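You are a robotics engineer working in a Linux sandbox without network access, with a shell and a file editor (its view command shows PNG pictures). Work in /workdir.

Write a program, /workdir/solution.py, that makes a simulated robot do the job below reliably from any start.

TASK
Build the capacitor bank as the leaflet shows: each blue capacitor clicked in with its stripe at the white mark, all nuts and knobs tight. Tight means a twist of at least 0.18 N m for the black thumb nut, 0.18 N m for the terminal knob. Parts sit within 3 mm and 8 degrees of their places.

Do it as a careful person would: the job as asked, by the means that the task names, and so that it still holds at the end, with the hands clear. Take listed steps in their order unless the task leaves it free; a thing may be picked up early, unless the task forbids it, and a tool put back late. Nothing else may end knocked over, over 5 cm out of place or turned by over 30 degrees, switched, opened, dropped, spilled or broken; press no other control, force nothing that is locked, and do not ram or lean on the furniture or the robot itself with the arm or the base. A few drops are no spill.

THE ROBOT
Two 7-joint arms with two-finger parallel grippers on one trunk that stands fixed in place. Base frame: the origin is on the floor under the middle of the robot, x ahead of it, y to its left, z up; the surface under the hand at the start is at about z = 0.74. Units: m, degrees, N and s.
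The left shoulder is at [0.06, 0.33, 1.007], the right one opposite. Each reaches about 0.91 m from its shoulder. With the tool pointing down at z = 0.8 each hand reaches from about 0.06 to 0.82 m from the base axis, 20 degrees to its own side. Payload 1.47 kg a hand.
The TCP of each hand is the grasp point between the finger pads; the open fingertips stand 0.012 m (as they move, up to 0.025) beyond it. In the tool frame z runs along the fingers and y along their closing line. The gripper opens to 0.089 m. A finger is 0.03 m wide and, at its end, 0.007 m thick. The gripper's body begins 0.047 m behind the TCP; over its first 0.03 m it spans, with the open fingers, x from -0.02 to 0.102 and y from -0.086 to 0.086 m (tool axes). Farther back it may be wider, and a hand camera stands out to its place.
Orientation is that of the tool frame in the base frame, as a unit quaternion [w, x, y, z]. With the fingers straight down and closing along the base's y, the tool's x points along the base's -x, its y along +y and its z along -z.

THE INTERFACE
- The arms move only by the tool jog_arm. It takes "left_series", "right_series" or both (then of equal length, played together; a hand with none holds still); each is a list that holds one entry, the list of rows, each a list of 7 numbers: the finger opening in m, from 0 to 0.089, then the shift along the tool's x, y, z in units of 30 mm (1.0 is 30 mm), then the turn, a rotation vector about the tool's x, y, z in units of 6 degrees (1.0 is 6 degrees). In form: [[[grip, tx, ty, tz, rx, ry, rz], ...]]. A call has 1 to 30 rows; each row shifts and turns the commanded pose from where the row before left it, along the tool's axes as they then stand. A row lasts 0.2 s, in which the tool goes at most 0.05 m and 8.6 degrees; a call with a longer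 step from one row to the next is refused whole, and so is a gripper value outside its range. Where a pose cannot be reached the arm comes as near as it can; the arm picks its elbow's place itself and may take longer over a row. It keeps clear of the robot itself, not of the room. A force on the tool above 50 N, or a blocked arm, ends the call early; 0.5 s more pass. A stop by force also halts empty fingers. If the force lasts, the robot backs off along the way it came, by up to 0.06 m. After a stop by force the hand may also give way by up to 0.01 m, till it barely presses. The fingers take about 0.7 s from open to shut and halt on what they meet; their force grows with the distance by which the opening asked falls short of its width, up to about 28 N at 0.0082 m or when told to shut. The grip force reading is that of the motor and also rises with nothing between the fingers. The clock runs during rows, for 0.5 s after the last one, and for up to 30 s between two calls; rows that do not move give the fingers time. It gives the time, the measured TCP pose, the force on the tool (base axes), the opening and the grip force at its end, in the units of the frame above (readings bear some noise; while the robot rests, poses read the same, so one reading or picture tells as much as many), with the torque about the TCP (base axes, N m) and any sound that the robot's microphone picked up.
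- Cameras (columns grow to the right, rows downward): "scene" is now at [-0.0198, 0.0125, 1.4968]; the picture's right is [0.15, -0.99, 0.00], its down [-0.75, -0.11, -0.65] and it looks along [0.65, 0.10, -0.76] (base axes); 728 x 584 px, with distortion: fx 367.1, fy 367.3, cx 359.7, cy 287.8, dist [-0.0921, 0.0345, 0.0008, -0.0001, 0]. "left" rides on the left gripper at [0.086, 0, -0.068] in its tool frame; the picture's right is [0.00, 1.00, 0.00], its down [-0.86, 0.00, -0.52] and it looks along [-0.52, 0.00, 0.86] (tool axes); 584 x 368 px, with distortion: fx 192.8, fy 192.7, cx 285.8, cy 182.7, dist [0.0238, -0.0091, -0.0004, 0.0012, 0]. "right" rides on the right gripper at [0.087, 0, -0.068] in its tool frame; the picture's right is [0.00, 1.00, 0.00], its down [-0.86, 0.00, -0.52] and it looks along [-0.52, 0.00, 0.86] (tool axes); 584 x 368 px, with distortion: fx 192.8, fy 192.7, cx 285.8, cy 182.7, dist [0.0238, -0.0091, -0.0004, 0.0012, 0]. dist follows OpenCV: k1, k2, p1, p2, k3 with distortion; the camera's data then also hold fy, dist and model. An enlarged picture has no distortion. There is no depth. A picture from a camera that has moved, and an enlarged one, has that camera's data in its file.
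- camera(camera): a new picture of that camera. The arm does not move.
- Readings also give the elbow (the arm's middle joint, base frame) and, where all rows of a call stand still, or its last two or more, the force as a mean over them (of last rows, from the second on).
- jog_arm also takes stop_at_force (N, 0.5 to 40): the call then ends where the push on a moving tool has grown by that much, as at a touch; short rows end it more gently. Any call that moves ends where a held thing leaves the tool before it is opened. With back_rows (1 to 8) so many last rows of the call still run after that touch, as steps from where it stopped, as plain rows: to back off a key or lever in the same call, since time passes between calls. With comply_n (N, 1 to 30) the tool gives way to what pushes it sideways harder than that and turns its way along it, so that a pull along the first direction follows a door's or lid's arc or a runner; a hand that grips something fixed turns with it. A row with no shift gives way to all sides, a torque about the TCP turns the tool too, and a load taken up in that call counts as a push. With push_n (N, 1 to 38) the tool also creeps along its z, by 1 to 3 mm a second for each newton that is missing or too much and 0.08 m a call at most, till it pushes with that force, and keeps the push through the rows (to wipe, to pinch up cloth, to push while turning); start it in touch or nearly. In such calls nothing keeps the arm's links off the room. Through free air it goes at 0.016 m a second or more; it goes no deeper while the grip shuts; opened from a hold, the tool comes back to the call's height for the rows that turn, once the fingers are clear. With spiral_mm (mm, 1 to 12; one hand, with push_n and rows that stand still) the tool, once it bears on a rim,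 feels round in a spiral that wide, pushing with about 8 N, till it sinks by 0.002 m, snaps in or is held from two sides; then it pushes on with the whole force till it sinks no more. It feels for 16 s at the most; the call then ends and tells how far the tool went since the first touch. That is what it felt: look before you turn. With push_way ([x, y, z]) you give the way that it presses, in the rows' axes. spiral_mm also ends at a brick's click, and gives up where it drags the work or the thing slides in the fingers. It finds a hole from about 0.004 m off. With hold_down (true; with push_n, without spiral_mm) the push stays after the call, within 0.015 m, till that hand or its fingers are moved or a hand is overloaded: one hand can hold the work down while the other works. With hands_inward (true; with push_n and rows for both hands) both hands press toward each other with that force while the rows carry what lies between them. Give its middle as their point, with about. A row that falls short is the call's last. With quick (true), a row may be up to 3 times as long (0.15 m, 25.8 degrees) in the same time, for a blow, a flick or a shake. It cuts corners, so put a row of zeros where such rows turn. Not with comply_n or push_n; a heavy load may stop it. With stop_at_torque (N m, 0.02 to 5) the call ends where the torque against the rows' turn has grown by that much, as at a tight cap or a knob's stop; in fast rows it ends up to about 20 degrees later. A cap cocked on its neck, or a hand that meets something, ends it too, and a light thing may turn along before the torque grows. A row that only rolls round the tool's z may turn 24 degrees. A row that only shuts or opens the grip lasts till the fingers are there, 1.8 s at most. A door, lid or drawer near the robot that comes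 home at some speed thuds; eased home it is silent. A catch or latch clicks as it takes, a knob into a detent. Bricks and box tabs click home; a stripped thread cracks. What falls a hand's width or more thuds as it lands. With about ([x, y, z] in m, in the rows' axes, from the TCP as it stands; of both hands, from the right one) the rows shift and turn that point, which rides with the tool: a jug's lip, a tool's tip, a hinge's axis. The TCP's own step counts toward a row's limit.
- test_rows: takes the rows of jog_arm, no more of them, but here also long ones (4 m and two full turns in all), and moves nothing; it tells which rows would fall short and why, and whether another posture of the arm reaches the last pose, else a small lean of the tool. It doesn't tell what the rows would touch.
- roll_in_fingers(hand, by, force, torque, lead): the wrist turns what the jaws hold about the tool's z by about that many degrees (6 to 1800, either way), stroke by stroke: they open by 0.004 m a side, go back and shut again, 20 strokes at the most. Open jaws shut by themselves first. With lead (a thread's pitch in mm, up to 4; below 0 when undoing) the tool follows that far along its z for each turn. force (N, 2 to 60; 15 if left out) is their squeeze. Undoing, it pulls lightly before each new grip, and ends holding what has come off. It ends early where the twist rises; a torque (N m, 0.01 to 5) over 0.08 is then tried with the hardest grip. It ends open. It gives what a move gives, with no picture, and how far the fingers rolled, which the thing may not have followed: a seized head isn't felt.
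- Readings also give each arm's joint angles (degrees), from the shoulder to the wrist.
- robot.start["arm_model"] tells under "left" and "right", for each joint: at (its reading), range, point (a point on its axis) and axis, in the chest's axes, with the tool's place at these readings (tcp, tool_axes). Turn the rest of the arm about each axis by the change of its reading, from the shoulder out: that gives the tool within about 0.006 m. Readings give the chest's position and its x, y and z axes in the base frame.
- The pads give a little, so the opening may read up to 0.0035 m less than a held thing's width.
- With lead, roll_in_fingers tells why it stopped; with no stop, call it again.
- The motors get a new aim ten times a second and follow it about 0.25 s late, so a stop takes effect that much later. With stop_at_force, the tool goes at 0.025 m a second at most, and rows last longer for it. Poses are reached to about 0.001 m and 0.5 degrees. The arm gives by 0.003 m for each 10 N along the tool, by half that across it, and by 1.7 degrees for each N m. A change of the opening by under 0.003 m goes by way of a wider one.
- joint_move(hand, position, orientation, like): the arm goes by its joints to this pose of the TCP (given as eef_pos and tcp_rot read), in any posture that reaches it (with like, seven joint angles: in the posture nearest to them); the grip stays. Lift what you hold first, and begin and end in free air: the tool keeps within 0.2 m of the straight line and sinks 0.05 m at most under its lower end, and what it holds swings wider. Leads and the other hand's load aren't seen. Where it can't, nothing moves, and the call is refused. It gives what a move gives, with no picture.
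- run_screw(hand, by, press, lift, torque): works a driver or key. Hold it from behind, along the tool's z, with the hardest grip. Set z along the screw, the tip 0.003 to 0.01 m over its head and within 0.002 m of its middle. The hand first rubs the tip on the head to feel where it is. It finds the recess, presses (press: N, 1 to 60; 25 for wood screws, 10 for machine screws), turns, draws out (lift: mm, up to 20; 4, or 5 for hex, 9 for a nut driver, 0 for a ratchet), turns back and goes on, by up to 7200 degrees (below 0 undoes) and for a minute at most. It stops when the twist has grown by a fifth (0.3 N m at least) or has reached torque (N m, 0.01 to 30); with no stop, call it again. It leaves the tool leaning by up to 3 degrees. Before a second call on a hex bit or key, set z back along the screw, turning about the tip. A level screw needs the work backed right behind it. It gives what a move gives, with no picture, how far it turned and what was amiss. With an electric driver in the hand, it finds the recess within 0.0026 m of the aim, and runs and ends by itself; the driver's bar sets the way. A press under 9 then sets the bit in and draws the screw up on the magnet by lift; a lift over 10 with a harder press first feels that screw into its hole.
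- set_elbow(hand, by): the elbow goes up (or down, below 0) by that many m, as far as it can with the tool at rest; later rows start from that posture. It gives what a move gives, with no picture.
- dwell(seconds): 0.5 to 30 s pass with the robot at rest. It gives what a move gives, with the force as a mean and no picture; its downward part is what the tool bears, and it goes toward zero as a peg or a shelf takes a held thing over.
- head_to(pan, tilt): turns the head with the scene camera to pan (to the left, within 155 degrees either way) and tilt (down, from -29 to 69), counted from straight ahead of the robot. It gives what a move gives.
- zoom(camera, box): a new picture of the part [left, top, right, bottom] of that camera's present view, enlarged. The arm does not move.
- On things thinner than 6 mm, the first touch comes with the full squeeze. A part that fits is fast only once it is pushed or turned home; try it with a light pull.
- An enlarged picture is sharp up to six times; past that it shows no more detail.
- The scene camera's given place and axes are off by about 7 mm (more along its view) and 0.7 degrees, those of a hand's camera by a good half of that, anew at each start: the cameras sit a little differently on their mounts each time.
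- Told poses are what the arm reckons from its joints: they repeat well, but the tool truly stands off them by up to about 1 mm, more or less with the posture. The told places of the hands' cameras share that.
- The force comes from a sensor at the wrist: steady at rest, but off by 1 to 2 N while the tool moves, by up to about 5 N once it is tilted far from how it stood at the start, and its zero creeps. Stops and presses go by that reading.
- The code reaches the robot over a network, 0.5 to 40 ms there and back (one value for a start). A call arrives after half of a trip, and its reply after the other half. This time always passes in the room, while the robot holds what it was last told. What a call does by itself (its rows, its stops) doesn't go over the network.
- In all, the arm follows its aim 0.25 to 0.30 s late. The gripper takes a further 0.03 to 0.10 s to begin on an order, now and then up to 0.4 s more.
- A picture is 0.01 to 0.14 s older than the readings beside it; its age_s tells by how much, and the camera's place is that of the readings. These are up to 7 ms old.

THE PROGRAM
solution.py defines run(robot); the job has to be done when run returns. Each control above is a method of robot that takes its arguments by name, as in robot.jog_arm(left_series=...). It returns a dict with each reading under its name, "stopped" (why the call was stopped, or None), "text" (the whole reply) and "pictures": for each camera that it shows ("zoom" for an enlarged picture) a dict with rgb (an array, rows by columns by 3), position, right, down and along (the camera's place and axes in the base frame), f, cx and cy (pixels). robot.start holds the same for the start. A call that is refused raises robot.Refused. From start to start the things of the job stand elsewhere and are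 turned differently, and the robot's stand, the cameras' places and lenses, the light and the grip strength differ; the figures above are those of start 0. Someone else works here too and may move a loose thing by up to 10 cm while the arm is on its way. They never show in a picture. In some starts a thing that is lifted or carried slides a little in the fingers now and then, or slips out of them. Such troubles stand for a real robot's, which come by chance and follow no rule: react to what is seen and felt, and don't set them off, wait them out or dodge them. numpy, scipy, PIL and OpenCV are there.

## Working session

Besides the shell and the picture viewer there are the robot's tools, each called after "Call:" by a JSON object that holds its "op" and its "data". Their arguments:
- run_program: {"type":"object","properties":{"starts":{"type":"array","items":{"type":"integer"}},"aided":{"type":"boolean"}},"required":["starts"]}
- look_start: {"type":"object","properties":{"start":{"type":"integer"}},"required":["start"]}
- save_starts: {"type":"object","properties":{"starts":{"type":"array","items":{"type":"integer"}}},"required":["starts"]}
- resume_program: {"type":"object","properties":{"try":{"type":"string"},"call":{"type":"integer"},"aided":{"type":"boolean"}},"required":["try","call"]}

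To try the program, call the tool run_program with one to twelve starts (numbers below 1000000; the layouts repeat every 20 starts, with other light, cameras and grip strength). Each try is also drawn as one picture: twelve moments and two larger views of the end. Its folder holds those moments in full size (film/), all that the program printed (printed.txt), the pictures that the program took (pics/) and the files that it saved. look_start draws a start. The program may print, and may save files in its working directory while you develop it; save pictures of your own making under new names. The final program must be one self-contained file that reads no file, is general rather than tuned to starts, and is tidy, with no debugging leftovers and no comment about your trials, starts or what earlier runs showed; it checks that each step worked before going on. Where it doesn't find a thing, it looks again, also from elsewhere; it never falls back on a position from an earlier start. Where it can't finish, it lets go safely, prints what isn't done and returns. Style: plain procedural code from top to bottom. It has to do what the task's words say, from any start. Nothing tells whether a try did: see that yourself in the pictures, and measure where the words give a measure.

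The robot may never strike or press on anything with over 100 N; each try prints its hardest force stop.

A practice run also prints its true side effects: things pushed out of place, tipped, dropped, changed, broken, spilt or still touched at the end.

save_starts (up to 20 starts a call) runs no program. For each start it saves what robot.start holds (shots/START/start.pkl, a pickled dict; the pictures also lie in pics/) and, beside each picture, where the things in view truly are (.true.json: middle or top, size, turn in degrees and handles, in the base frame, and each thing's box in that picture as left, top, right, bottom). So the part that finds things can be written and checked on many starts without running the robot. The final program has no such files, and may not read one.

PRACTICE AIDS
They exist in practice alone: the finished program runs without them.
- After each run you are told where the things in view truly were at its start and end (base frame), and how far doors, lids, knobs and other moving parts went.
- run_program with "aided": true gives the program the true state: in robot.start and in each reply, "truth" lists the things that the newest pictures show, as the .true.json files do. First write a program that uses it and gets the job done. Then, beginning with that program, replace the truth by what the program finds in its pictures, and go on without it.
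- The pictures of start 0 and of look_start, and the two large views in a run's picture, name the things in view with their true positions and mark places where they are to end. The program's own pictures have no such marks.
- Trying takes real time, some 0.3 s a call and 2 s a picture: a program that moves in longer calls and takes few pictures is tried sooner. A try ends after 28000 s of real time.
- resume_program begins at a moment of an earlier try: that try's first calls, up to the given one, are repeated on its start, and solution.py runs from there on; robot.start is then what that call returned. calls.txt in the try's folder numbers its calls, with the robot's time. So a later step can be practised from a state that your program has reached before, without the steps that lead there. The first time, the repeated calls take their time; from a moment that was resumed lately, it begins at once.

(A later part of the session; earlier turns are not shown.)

View /workdir/runs/054_start206/film.png

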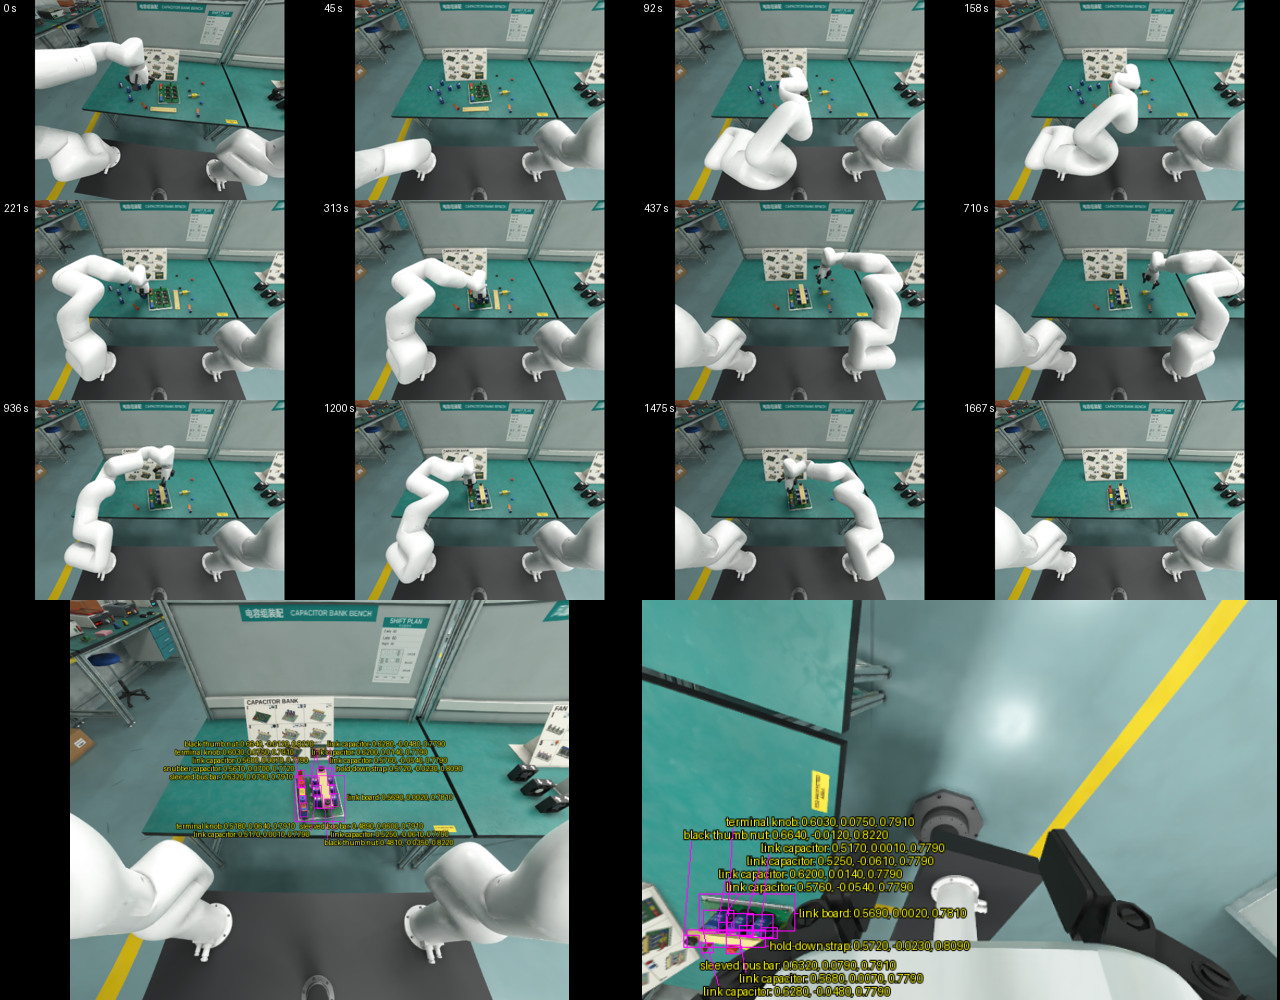

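View /workdir/runs/054_start202/film.png

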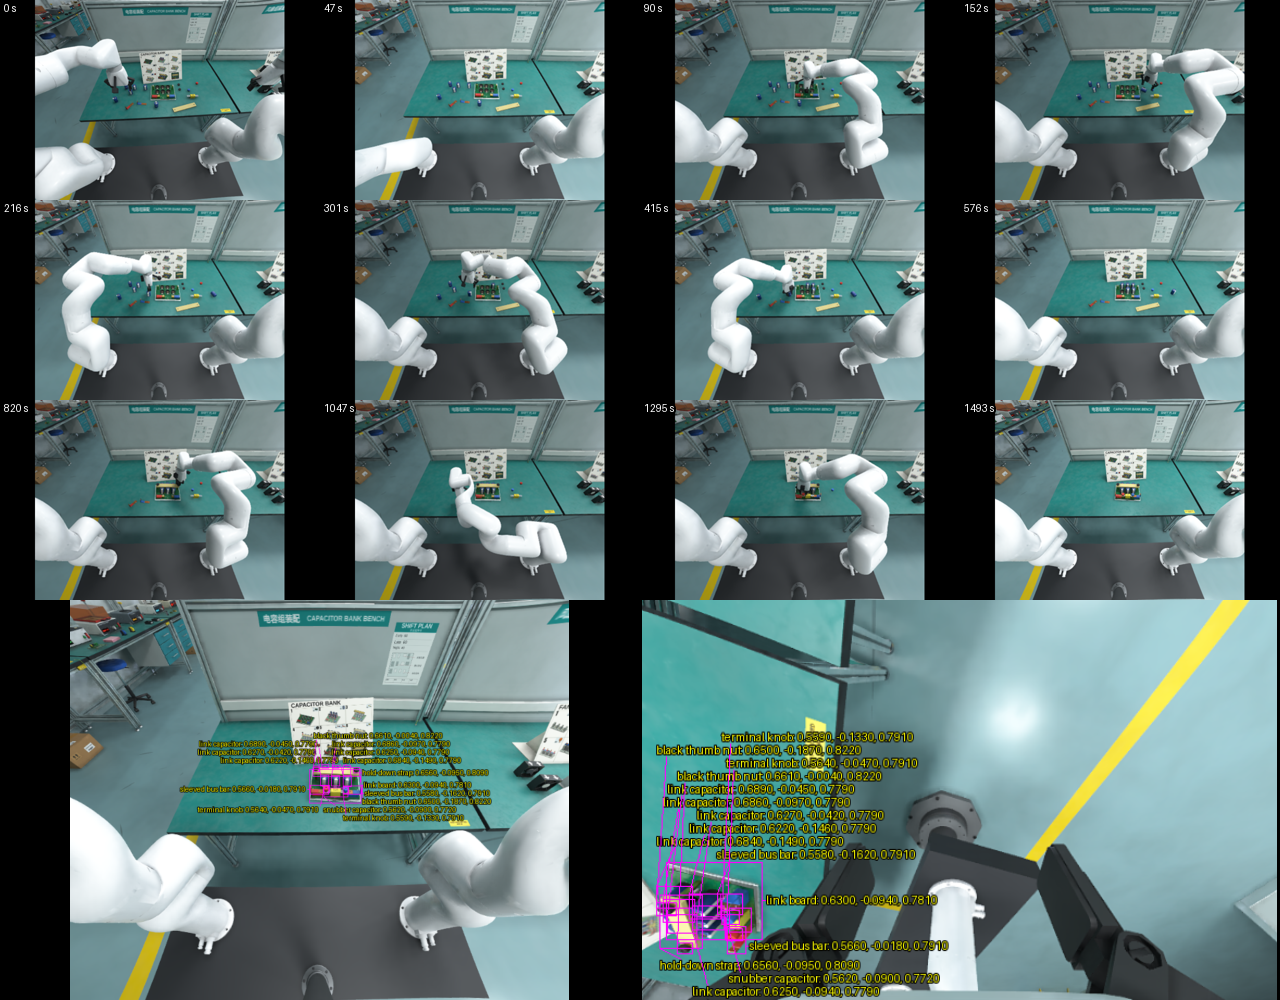

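```bash
cd /workdir/runs/054_start202; ls; ls film; head -c 1500 calls.txt; echo; grep -c . calls.txt; grep -n "roll_in" calls.txt | head -20; sed -n 1,90p /workdir/solution.py
```

```text
calls.txt
film
film.png
pics
printed.txt
solution.py
00_0s.png
01_47s.png
02_90s.png
03_152s.png
04_216s.png
05_301s.png
06_415s.png
07_576s.png
08_820s.png
09_1047s.png
10_1295s.png
11_1493s.png
1 1.1 s head_to
2 2.1 s joint_move
3 8.7 s jog_arm
4 9.9 s jog_arm
5 10.8 s joint_move
6 14.9 s jog_arm
7 16.2 s joint_move
8 16.2 s zoom
9 16.2 s zoom
10 23.4 s jog_arm
11 25.6 s jog_arm
12 26.7 s joint_move
13 28.4 s joint_move
14 28.4 s zoom
15 32.5 s jog_arm
16 32.6 s zoom
17 35.6 s jog_arm
18 36.7 s joint_move
19 36.7 s zoom
20 41.1 s jog_arm
21 42.0 s joint_move
22 42.1 s zoom
23 47.2 s jog_arm
24 48.6 s joint_move
25 49.9 s joint_move
26 54.0 s jog_arm
27 55.1 s joint_move
28 55.1 s zoom
29 58.9 s jog_arm
30 59.9 s joint_move
31 59.9 s zoom
32 63.4 s jog_arm
33 64.5 s joint_move
34 64.5 s zoom
35 68.2 s jog_arm
36 68.2 s zoom
37 75.0 s jog_arm
38 76.3 s joint_move
39 76.3 s zoom
40 76.3 s zoom
41 84.7 s jog_arm
42 85.8 s joint_move
43 85.8 s zoom
44 86.8 s jog_arm
45 87.5 s jog_arm
46 88.6 s jog_arm
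47 90.0 s jog_arm
48 91.5 s jog_arm
49 92.8 s jog_arm
50 93.8 s jog_arm
51 93.8 s zoom
52 95.5 s jog_arm
53 95.5 s zoom
54 95.7 s zoom
55 97.1 s jog_arm
56 98.1 s joint_move
57 98.8 s jog_arm
58 101.3 s jog_arm
59 102.5 s jog_arm
60 109.1 s jog_arm
61 110.7 s jog_arm
62 110.7 s zoom
63 110.8 s zoom
64 111.6 s jog_arm
65 113.2 s jog_arm
66 115.3 s jog_arm
67 115.3 s zoom
68 117.0 s jog_arm
69 117.0 s zoom
70 118.8 s jog_arm
71 120.7 s jog_arm
72 122.1 s jog_arm
73 122.8 s joint_move
74 126.0 s jog_arm
75 128.1 s jog_arm
76 129.5 s jog_arm
77 130.4 s jog_arm
78 131.6 s joint_move
79 132.6 s joint_move
80 138.5 s jog_arm
81 139.6 s joint_move
82 139.7 s zoom
83 141.1 s jog_arm
603
402:402 705.2 s roll_in_fingers
406:406 777.4 s roll_in_fingers
410:410 800.6 s roll_in_fingers
431:431 882.6 s roll_in_fingers
435:435 943.7 s roll_in_fingers
439:439 978.5 s roll_in_fingers
551:551 1200.3 s roll_in_fingers
555:555 1261.0 s roll_in_fingers
559:559 1295.1 s roll_in_fingers
579:579 1386.3 s roll_in_fingers
591:591 1459.8 s roll_in_fingers
595:595 1482.0 s roll_in_fingers
"""Builds the capacitor bank that the leaflet shows.

Lengths are in mm and angles in degrees. A pose is a 4x4 matrix in the base frame, with z counted
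from the bench top. Every thing is a dict with its kind and its pose; a part's origin is in its
underside. The scene camera finds the things, the hand cameras measure them.
"""
import contextlib
import functools
import itertools
import re

import cv2
import numpy as np
from numpy.linalg import inv, norm
from scipy.optimize import least_squares
from scipy.sparse import coo_matrix
from scipy.sparse.csgraph import dijkstra
from scipy.spatial.transform import Rotation

BENCH = np.array([0.0, 0.0, 740.0])
SHOULDER = {"left": np.array([60.0, 330.0, 267.0]), "right": np.array([60.0, -330.0, 267.0])}
FLIP = np.diag([1.0, -1, -1, 1])
RANDOM = np.random.default_rng(0)


# ---------------------------------------------------------------- poses

def pose(x=0.0, y=0.0, z=0.0, yaw=0.0):
    c, s = np.cos(np.radians(yaw)), np.sin(np.radians(yaw))
    return np.array([[c, -s, 0, x], [s, c, 0, y], [0, 0, 1, z], [0, 0, 0, 1]])


def frame(axes, origin):
    out = np.eye(4)
    out[:3, :3], out[:3, 3] = axes, origin
    return out


def motion(steps):
    """Poses from steps, each a shift and a rotation vector."""
    steps = np.asarray(steps, float)
    flat = steps.reshape(-1, 6)
    out = np.tile(np.eye(4), (len(flat), 1, 1))
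    out[:, :3, :3] = Rotation.from_rotvec(np.radians(flat[:, 3:])).as_matrix()
    out[:, :3, 3] = flat[:, :3]
    return out.reshape(steps.shape[:-1] + (4, 4))


def step_of(at):
    return np.r_[at[:3, 3], Rotation.from_matrix(at[:3, :3]).as_rotvec(degrees=True)]


def placed(poses, points):
    return np.asarray(points, float) @ np.swapaxes(poses[..., :3, :3], -1, -2) + poses[..., None, :3, 3]


def wrap(angle):
    return (angle + 180) % 360 - 180


def direction(vector):
    return np.degrees(np.arctan2(vector[1], vector[0]))


def lean_of(at):
    """The angle between a part's own z and the vertical."""
    return np.degrees(np.arccos(np.clip(at[2, 2], -1, 1)))


def tool_pose(position, heading, tilt=0.0, roll=0.0):
    """Fingers down and the camera's side towards heading; a tilt above 0 lifts the camera."""
    return pose(*position, heading) @ FLIP @ motion([0, 0, 0, roll, tilt, 0])


def heading_of(tool):
    return direction(tool[:2, 1]) + 90


# ---------------------------------------------------------------- the parts' shapes

STOCK = {"strap": 1, "snubber": 1, "capacitor": 6, "red bar": 1, "blue bar": 1, "red knob": 1, "blue knob": 1, "nut": 2}
THREADED = ("nut", "red knob", "blue knob")
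ROUND = ("capacitor", *THREADED)
CUPS = [(x, y) for y in (58, -4) for x in (-52, 0, 52)]

# How well each colour in a picture fits a material, its own colour first. Shade, glare and mirroring give the others.
LOOKS = {
    "blue": {"blue": 1, "black": 0.45, "grey": 0.3, "white": 0.3, "teal": 0.15},
    "red": {"red": 1, "copper": 0.6, "white": 0.3},
    "copper": {"copper": 1, "yellow": 0.8, "white": 0.75, "black": 0.4, "green": 0.3},
```

```bash
cd /workdir/dev; cat > endcheck.py <<'E'
import numpy as np
# order: board, strap, bar, bar, snubber, 6 capacitors, nut, knob, nut, knob  (x y z turn)
D={
200:"617 79 781 -100;643 75 809 -100;562 162 791 81;538 19 791 -99;550 90 772 -99;612 80 779 -100;682 121 779 -100;621 131 779 -100;665 18 779 -100;603 29 779 -100;673 70 779 -100;658 165 822 93;557 133 791 -129;627 -16 822 95;543 48 791 122",
201:"536 -56 781 -96;562 -58 809 -96;476 24 791 84;460 -120 791 -96;468 -48 772 -96;587 -114 779 -97;531 -55 779 -96;598 -10 779 -97;592 -62 779 -96;525 -107 779 -97;536 -3 779 -97;572 33 822 -170;473 -6 791 -151;552 -150 822 26;463 -91 791 86",
202:"630 -94 781 -93;656 -95 809 87;566 -18 791 87;558 -162 791 -93;562 -90 772 -93;684 -149 779 -92;622 -146 779 -96;625 -94 779 -91;627 -42 779 -97;686 -97 779 -90;689 -45 779 -94;661 -4 822 -26;564 -47 791 -122;650 -187 822 -88;559 -133 791 -58",
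203:"614 10 781 -89;640 11 809 -88;545 81 791 91;548 -64 791 -88;547 8 772 -89;672 -41 779 -90;671 11 779 -88;670 63 779 -88;610 -42 779 -89;609 10 779 -89;608 62 779 -89;642 -82 822 -88;545 51 791 91;638 102 822 20;547 -35 791 -31",
204:"601 42 781 -85;627 44 809 -85;528 109 791 94;540 -36 791 -84;533 37 772 -85;662 -5 779 -86;658 47 779 -86;653 99 779 -85;600 -10 779 -85;596 42 779 -85;592 94 779 -85;619 136 822 56;530 79 791 83;635 -47 822 -179;537 -6 791 -57",
205:"600 43 781 -88;626 44 809 92;530 113 791 92;534 -32 791 -88;531 41 772 -88;659 -7 779 -88;657 45 779 -88;656 97 779 -88;597 -9 779 -88;595 43 779 -88;594 95 779 -88;624 136 822 98;531 84 791 -119;629 -48 822 99;533 -2 791 29",
206:"569 2 781 -173;572 -23 809 -173;632 79 791 8;489 60 791 -172;561 70 772 -173;576 -54 779 -173;568 7 779 -172;620 14 779 -172;525 -61 779 -172;628 -48 779 -172;517 1 779 -173;664 -12 822 114;603 75 791 -178;481 -35 822 110;518 64 791 -155",
207:"590 55 781 -92;615 54 809 -92;525 130 791 88;519 -15 791 -92;521 57 772 -92;583 3 779 -92;647 53 779 -92;649 105 779 -92;645 1 779 -92;585 55 779 -92;587 107 779 -92;619 146 822 1;523 101 791 -13;612 -38 822 -17;520 15 791 23",
208:"614 -16 781 -101;639 -21 809 -101;561 68 791 80;534 -75 791 -100;547 -3 772 -100;599 -66 779 -98;680 24 779 -101;619 36 779 -101;660 -78 779 -101;670 -27 779 -99;609 -15 779 -99;657 69 822 -160;555 39 791 -13;622 -111 822 -115;539 -46 791 -102",
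209:"599 -133 781 -96;625 -135 809 84;539 -53 791 83;524 -198 791 -96;531 -125 772 -97;655 -139 779 -95;599 -80 779 -96;661 -87 779 -96;650 -190 779 -96;588 -184 779 -95;594 -132 779 -96;634 -44 822 133;536 -83 791 41;615 -227 822 64;527 -168 791 179"}
P={'strap':([(0,26)],809,180),'bar':([(-72.5,-68),(72.5,-68)],791,180),'snub':([(0,-68)],772,180),
 'cap':([(x,y) for y in(57,-5) for x in(-52,0,52)],779,360),'nut':([(-92,26),(92,26)],822,0),'knob':([(-43,-68),(43,-68)],791,0)}
K=['strap','bar','bar','snub']+['cap']*6+['nut','knob','nut','knob']
for s,t in D.items():
    r=np.array([[float(v) for v in e.split()] for e in t.split(';')]); b=r[0]; a=np.radians(b[3])
    R=np.array([[np.cos(a),np.sin(a)],[-np.sin(a),np.cos(a)]]); w=[];wa=[];used=set()
    for k,e in zip(K,r[1:]):
        q=R@(e[:2]-b[:2]); pl,z,sym=P[k]; d=[np.hypot(*(q-p)) for p in pl]; i=int(np.argmin(d)); used.add((k,i))
        w.append(np.hypot(d[i],e[2]-z)); wa.append(abs((e[3]-b[3]+sym/2)%sym-sym/2) if sym else 0)
    print(s,'places filled',len(used),'worst mm %.1f'%max(w),'worst deg',max(wa))
E
python3 endcheck.py; cmp /workdir/solution.py /workdir/runs/054_start209/solution.py && echo "solution.py is the one that ran"; grep -n "roll_in_fingers" -B12 -A22 /workdir/solution.py | sed -n 1,120p
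```

```text
200 places filled 14 worst mm 0.9 worst deg 1.0
201 places filled 14 worst mm 1.3 worst deg 1.0
202 places filled 14 worst mm 1.2 worst deg 4.0
203 places filled 14 worst mm 1.3 worst deg 1.0
204 places filled 14 worst mm 1.3 worst deg 1.0
205 places filled 14 worst mm 1.2 worst deg 0.0
206 places filled 14 worst mm 1.0 worst deg 1.0
207 places filled 14 worst mm 1.1 worst deg 0.0
208 places filled 14 worst mm 1.0 worst deg 3.0
209 places filled 14 worst mm 1.0 worst deg 1.0
solution.py is the one that ran
1871-        highest = 9 if thing["kind"] in THREADED else 3
1872-        if step is not None and norm(step[:2]) < 2.5 and step[2] < highest and norm(step[3:]) < 6:
1873-            return step
1874-    forget(thing)
1875-    WORLD["lost at"], WORLD["slipped"] = middle_of(thing), True
1876-    raise Setback(f"the {thing['kind']} does not sit right")
1877-
1878-
1879-def screw_down(hand, thing):
1880-    """Rolls the nut or knob between the fingers down its stud until it is tight."""
1881-    arm, kind = ARMS[hand], thing["kind"]
1882-    for _ in range(5):
1883:        stopped = call("roll_in_fingers", hand=hand, by=1800, lead=1, torque=TORQUE)["stopped"]
1884-        arm["aim"], arm["exact"], arm["grip"] = told(hand), False, opening(hand)
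1885-        step = None if "twist" in str(stopped) else measure_seated(hand, thing)
1886-        if step is None:
1887-            break
1888-        grip = fitting_grip(kind, heading_of(arm["aim"]), "seated_tips")
1889-        home_in(hand, pose(*(thing["pose"] @ motion(step))[:3, 3]) @ grip)
1890-    rise(hand)
1891-    thing["done"] = check_seated(hand, thing)[2] < 3 and bool(stopped)
1892-
1893-
1894-def best_grip_at(at, grips, width, others):
1895-    """The hand and the grip, of these, that suit best for work on a seated part."""
1896-    heights, points, options = height_map(others, 1), hand_points(width, 4), []
1897-    for hand, grip in itertools.product(ARMS, grips):
1898-        if reachable(hand, at @ grip, 50) and headroom(at @ grip, points, heights) > 0:
1899-            cost = abs(wrist_of(hand, at @ grip)[1]) + 50 * ARMS[hand]["parked"] + 200 * (not untried(at @ grip))
1900-            options.append((cost, hand, grip))
1901-    if not options:
1902-        raise Setback("no hand gets to a part on the board")
1903-    return min(options, key=lambda option: option[0])[1:]
1904-
1905-
```

```bash
cd /workdir/runs; python3 - <<'E'
from PIL import Image, ImageDraw
import glob
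tiles=[]
for s in range(200,210):
    fs=sorted(glob.glob(f'054_start{s}/pics/*.png'))
    print(s,len(fs),[f.split('/')[-1] for f in fs[-4:]])
E
```

```text
200 117 ['494_zoom.png', '498_zoom.png', '505_zoom.png', '506_zoom.png']
201 132 ['538_zoom.png', '542_zoom.png', '550_zoom.png', '551_zoom.png']
202 140 ['645_zoom.png', '650_zoom.png', '657_zoom.png', '658_zoom.png']
203 120 ['499_zoom.png', '504_zoom.png', '511_zoom.png', '512_zoom.png']
204 123 ['519_zoom.png', '524_zoom.png', '531_zoom.png', '532_zoom.png']
205 126 ['548_zoom.png', '552_zoom.png', '560_zoom.png', '561_zoom.png']
206 202 ['771_zoom.png', '775_zoom.png', '783_zoom.png', '784_zoom.png']
207 129 ['487_zoom.png', '490_zoom.png', '498_zoom.png', '499_zoom.png']
208 124 ['533_zoom.png', '537_zoom.png', '545_zoom.png', '546_zoom.png']
209 116 ['468_zoom.png', '473_zoom.png', '480_zoom.png', '481_zoom.png']
```

```bash
cd /workdir/runs; python3 - <<'E'
from PIL import Image, ImageDraw
import glob, json
W,H=380,300
out=Image.new('RGB',(W*4,H*3))
for n,s in enumerate(range(200,210)):
    fs=sorted(glob.glob(f'054_start{s}/pics/*.png'))
    im=Image.open(fs[-1]).convert('RGB'); im.thumbnail((W,H))
    ImageDraw.Draw(im).text((4,4),str(s),fill=(255,255,0))
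    out.paste(im,((n%4)*W,(n//4)*H))
out.save('/workdir/pics/final_ends.png')
E
ls 052_start130; cat /workdir/dev/harness.py | head -50; grep -h -i "roll" 052_start130/printed.txt | head
```

```text
calls.txt
film
film.png
log.txt
pics
printed.txt
solution.py
views.pkl


# ================= development harness =================
import pickle, sys, traceback, copy, time as _time
_PICS=[]; _F=None; _G=globals(); _STAT={'drops':0}
def _t(): return WORLD['readings'].get('time_s')
def _p(T): return f"({T[0,3]:.1f},{T[1,3]:.1f},{T[2,3]:.1f}|{direction(T[:2,0]):.1f},{lean_of(T):.1f})"
def _log(s):
    _F.write(f"{_t():7.1f} #{len(_PICS):3d} {s}\n"); _F.flush()
def _fmt(a):
    if isinstance(a,np.ndarray): return _p(a) if a.shape==(4,4) else str(np.round(a,2).tolist()) if a.size<8 else '..'
    if isinstance(a,dict): return a['kind']+_p(a['pose']) if 'kind' in a and 'pose' in a else 'view' if 'rgb' in a else '{}'
    if isinstance(a,(tuple,list)): return '['+','.join(map(_fmt,a[:5]))+']'
    if isinstance(a,float): return f"{a:.2f}"
    return str(a)
_NAME={'board':'link board','strap':'hold-down strap','red bar':'sleeved bus bar','blue bar':'sleeved bus bar','snubber':'snubber capacitor','capacitor':'link capacitor','nut':'black thumb nut','red knob':'terminal knob','blue knob':'terminal knob'}
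def _truth(kind,at):
    m=placed(at,[MIDDLE[kind]])[0]; c=[t for t in WORLD['readings'].get('truth',[]) if t['name']==_NAME[kind]]
    if not c: return ''
    t=min(c,key=lambda t:norm(np.array(t['centre'])*1e3-BENCH-m)); d=m-(np.array(t['centre'])*1e3-BENCH)
    return f" TRUTH d={np.round(d,1).tolist()} dyaw={wrap(direction(at[:2,0])-t['yaw']):.1f} tilt={t['tilt']}"
def _trace(name,after=None,before=False):
    f=_G[name]
    def g(*a,**k):
        if before: _log(f"> {name} {' '.join(map(_fmt,a))}")
        c=_time.process_time(); r=f(*a,**k)
        _log(f"{name} {'' if before else ' '.join(map(_fmt,a))} -> {_fmt(r)} {after(r,*a) if after else ''} [{_time.process_time()-c:.1f}]")
        return r
    _G[name]=g
_new_view=new_view
def new_view(rgb,camera,focal,centre,cover=()):
    _PICS.append(dict(jpg=cv2.imencode('.jpg',np.ascontiguousarray(rgb),[1,96,cv2.IMWRITE_JPEG_SAMPLING_FACTOR,cv2.IMWRITE_JPEG_SAMPLING_FACTOR_444])[1],args=(camera,focal,centre,cover),things=copy.deepcopy(THINGS),arms=copy.deepcopy(ARMS),told={h:told(h) for h in ARMS},outline=WORLD.get('outline'),lens=copy.deepcopy(LENS),tag=sys._getframe(2).f_code.co_name,t=_t(),truth=WORLD['readings'].get('truth')))
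    return _new_view(rgb,camera,focal,centre,cover)
_call=call
def call(control,**a):
    _DRIFT=abs(elbow_drift(a['hand'])).max() if 'hand' in a else 0
    try: r=_call(control,**a)
    except WORLD['robot'].Refused as e:
        _log(f"   REFUSED {control} {str(e)[:200]}"); raise
    h=a.get('hand') or ('left' if 'left_series' in a else 'right')
    heard=[l for l in r['text'].splitlines() if l.startswith('heard')]
    opt={k:v for k,v in a.items() if k in('stop_at_force','push_n','spiral_mm','by')}
    if control in('jog_arm','roll_in_fingers') and (opt or r['stopped'] or heard):
        ex={k:v for k,v in r.items() if not k.startswith(('left','right','chest','head','time','text','pict','truth','stopped'))}
        _log(f"   {control} {opt} at {_p(told(h))} F={r[h+'_force']} w={opening(h):.1f} {(r['stopped'] or '').replace('the force on the tool changed by as much as was asked','touch')[:90].split('; the comm')[0]} {ex}")
    elif control=='joint_move' and _DRIFT>15: _log(f"   joint_move {h} drift {_DRIFT:.0f} -> {abs(elbow_drift(h)).max():.0f} {r[h+'_joint angles']}")
    elif heard: _log(f"   {control} {heard}")
    for l in r['text'].splitlines():
        if 'out of reach' in l: _log('   '+l[:200]+str(r[h+'_joint angles']))
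    if control=='test_rows' and any('fall short' in k for k in r): _log('   test_rows '+r['text'][:300].replace('\n',' '))
```

View /workdir/pics/final_ends.png

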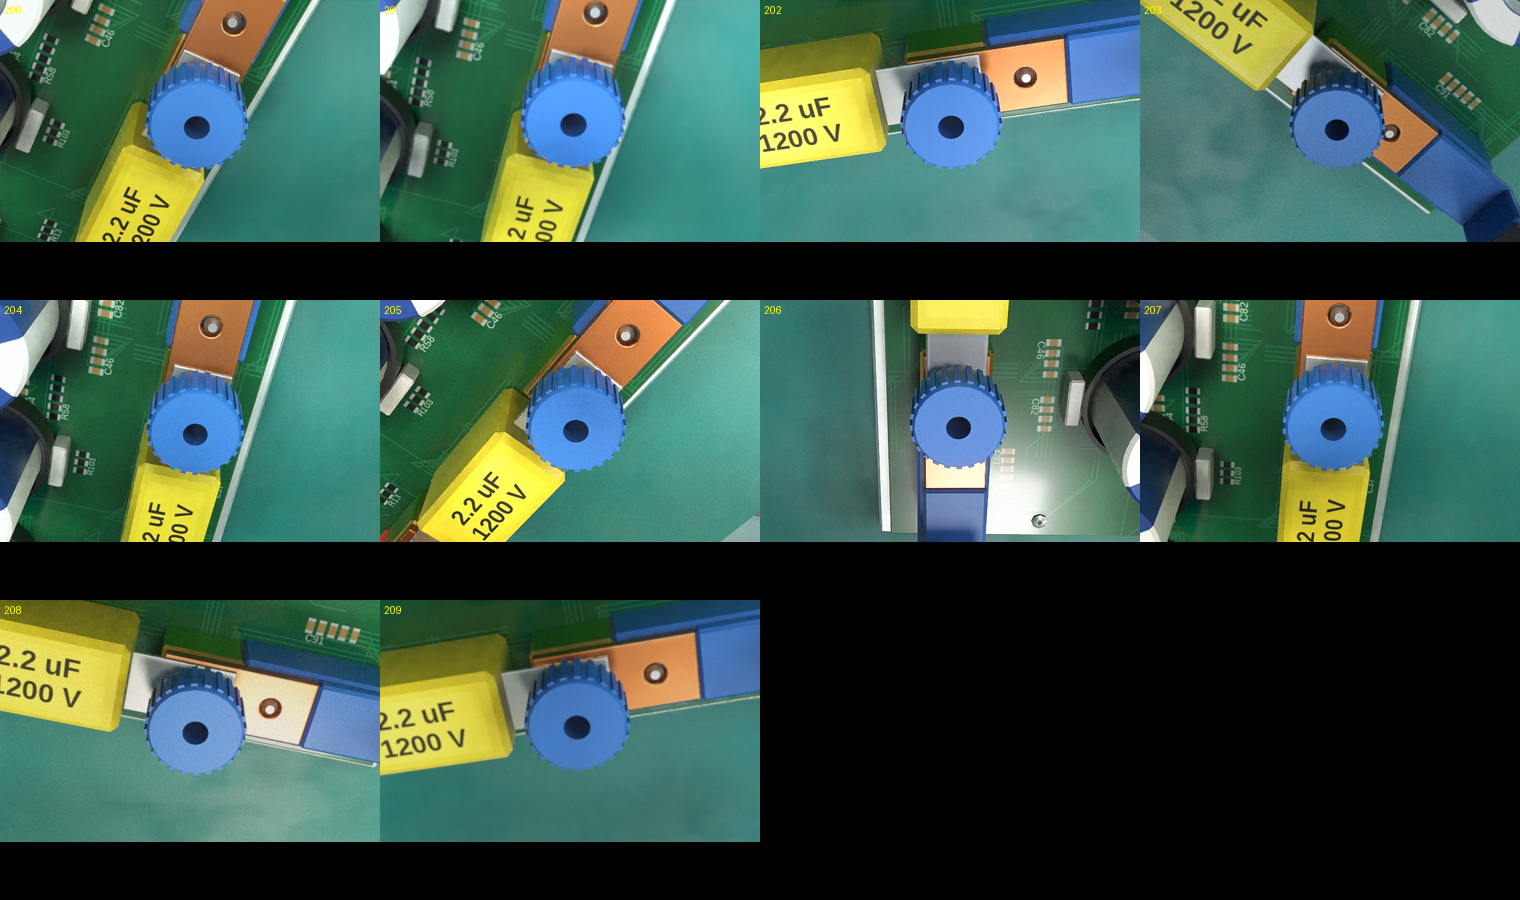

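```bash
cd /workdir/runs; grep -h "roll_in_fingers" 051_*/log.txt 052_*/log.txt 053_*/log.txt | sed -E 's/.*w=[0-9.]+ //' | sed -E "s/\{.*//" | sort | uniq -c | sort -rn | head -20; echo; grep -h "roll_in_fingers" 052_start130/log.txt | cut -c1-330 | head -6; grep -n "^TORQUE" /workdir/solution.py; sed -n 1905,1965p /workdir/solution.py
```

```text
    207  
    105 the twist at the wrist rose to the torque asked for 
      1 it turns too hard, or the strokes slip, at about 0.29 N m 

  394.3 # 62    roll_in_fingers {'by': 1800} at (542.4,162.3,103.2|-178.2,179.6) F=[-0.4, -0.1, 0.1] w=38.1  {'fingers rolled': 1050.0, 'strokes': 7}
  456.4 # 63    roll_in_fingers {'by': 1800} at (542.1,162.3,103.6|151.2,179.6) F=[-0.3, -0.2, -0.1] w=38.4  {'fingers rolled': 930.0, 'strokes': 6}
  490.4 # 64    roll_in_fingers {'by': 1800} at (542.3,162.1,104.0|2.7,179.8) F=[-0.6, -0.3, 0.0] w=38.4 the twist at the wrist rose to the torque asked for {'fingers rolled': 206.0, 'strokes': 4}
  571.2 # 70    roll_in_fingers {'by': 1800} at (551.8,-21.4,105.0|142.4,179.7) F=[0.1, 0.0, 0.2] w=38.4  {'fingers rolled': 1090.0, 'strokes': 7}
  632.4 # 71    roll_in_fingers {'by': 1800} at (551.0,-22.4,103.4|142.1,179.4) F=[0.0, 0.1, 0.3] w=38.4  {'fingers rolled': 900.0, 'strokes': 6}
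  666.2 # 72    roll_in_fingers {'by': 1800} at (551.2,-21.9,102.8|-63.8,179.7) F=[0.0, 0.0, 0.3] w=38.4 the twist at the wrist rose to the torque asked for {'fingers rolled': 183.0, 'strokes': 4}
1418:TORQUE = 0.3

def go_back_to(thing):
    """Checks a seated part that is in doubt. Screws a nut or knob on till it is tight."""
    kind = thing["kind"]
    if kind not in THREADED:
        check_seated(nearest_hand(middle_of(thing)), thing)
        thing["done"] = True
        return
    grips = [fitting_grip(kind, heading, "seated_tips") for heading in range(0, 360, 20)]
    hand, grip = best_grip_at(pose(*thing["pose"][:3, 3]), grips, FITTING[kind]["width"] + 10, things_but(thing))
    step = check_seated(hand, thing, heading_of(grip))
    reach_for(hand, thing, pose(*(thing["pose"] @ motion(step))[:3, 3]) @ grip, FITTING[kind]["width"], 10)
    screw_down(hand, thing)


def popped():
    """How many capacitors have popped out, by the sounds, and not clicked in again."""
    return max(len(seated("capacitor")) - WORLD["clicks"], 0)


def press_home():
    """Presses on one capacitor after the other with the shut fingers, beside the strap's place, till none is loose."""
    for force, thing in itertools.product((17, 30), seated("capacitor")[::-1]):
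        outward = 4 * np.sign(thing["seat"][1, 3] - 27)
        grips = [pose(y=outward) @ fitting_grip("capacitor", spin, "seated_tips")
                 for spin in (0, 180, 10, -10, 170, -170)]
        with contextlib.suppress(Setback):
            if popped() and any(other is thing for other in THINGS):
                hand, grip = best_grip_at(thing["pose"], grips, 0, things_but(thing))
                if seated("strap"):
                    go_and_face(hand, middle_of(thing), heading_of(thing["pose"] @ grip), 175)
                    sight_board(look(hand))
                else:
                    check_seated(hand, thing, heading_of(thing["pose"] @ grip))
                travel(hand, raised(thing["pose"] @ grip, 6), 0)
                WORLD["heard"] = None
                lower(hand, thing["pose"] @ grip, force)
                rise(hand)


def fit_part(thing, plan, seat):
    """Takes a measured part, puts it in, and checks that it sits."""
    (hand, grip, rest), kind = plan, thing["kind"]
    take(hand, thing, grip, FITTING[kind]["width"], 14 if on_mat(thing) else 8)
    put_in(hand, rest)
    thing = let_go(hand, None if kind in THREADED else 8)
    thing["seat"] = raised(rest, seat[2, 3] - rest[2, 3])
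    set_board(board_pose())
    if kind in THREADED:
        return screw_down(hand, thing)
    rise(hand)
    check_seated(hand, thing)
    thing["done"] = True


# ---------------------------------------------------------------- bringing the board within reach

def open_steps():
    taken = [(thing["kind"], thing["seat"][:3, 3]) for thing in THINGS if thing.get("done")]
    return [(kind, seat) for kind, seat in STEPS
            if not any(kind == other and norm(seat[:3, 3] - at) < 1 for other, at in taken)]
```

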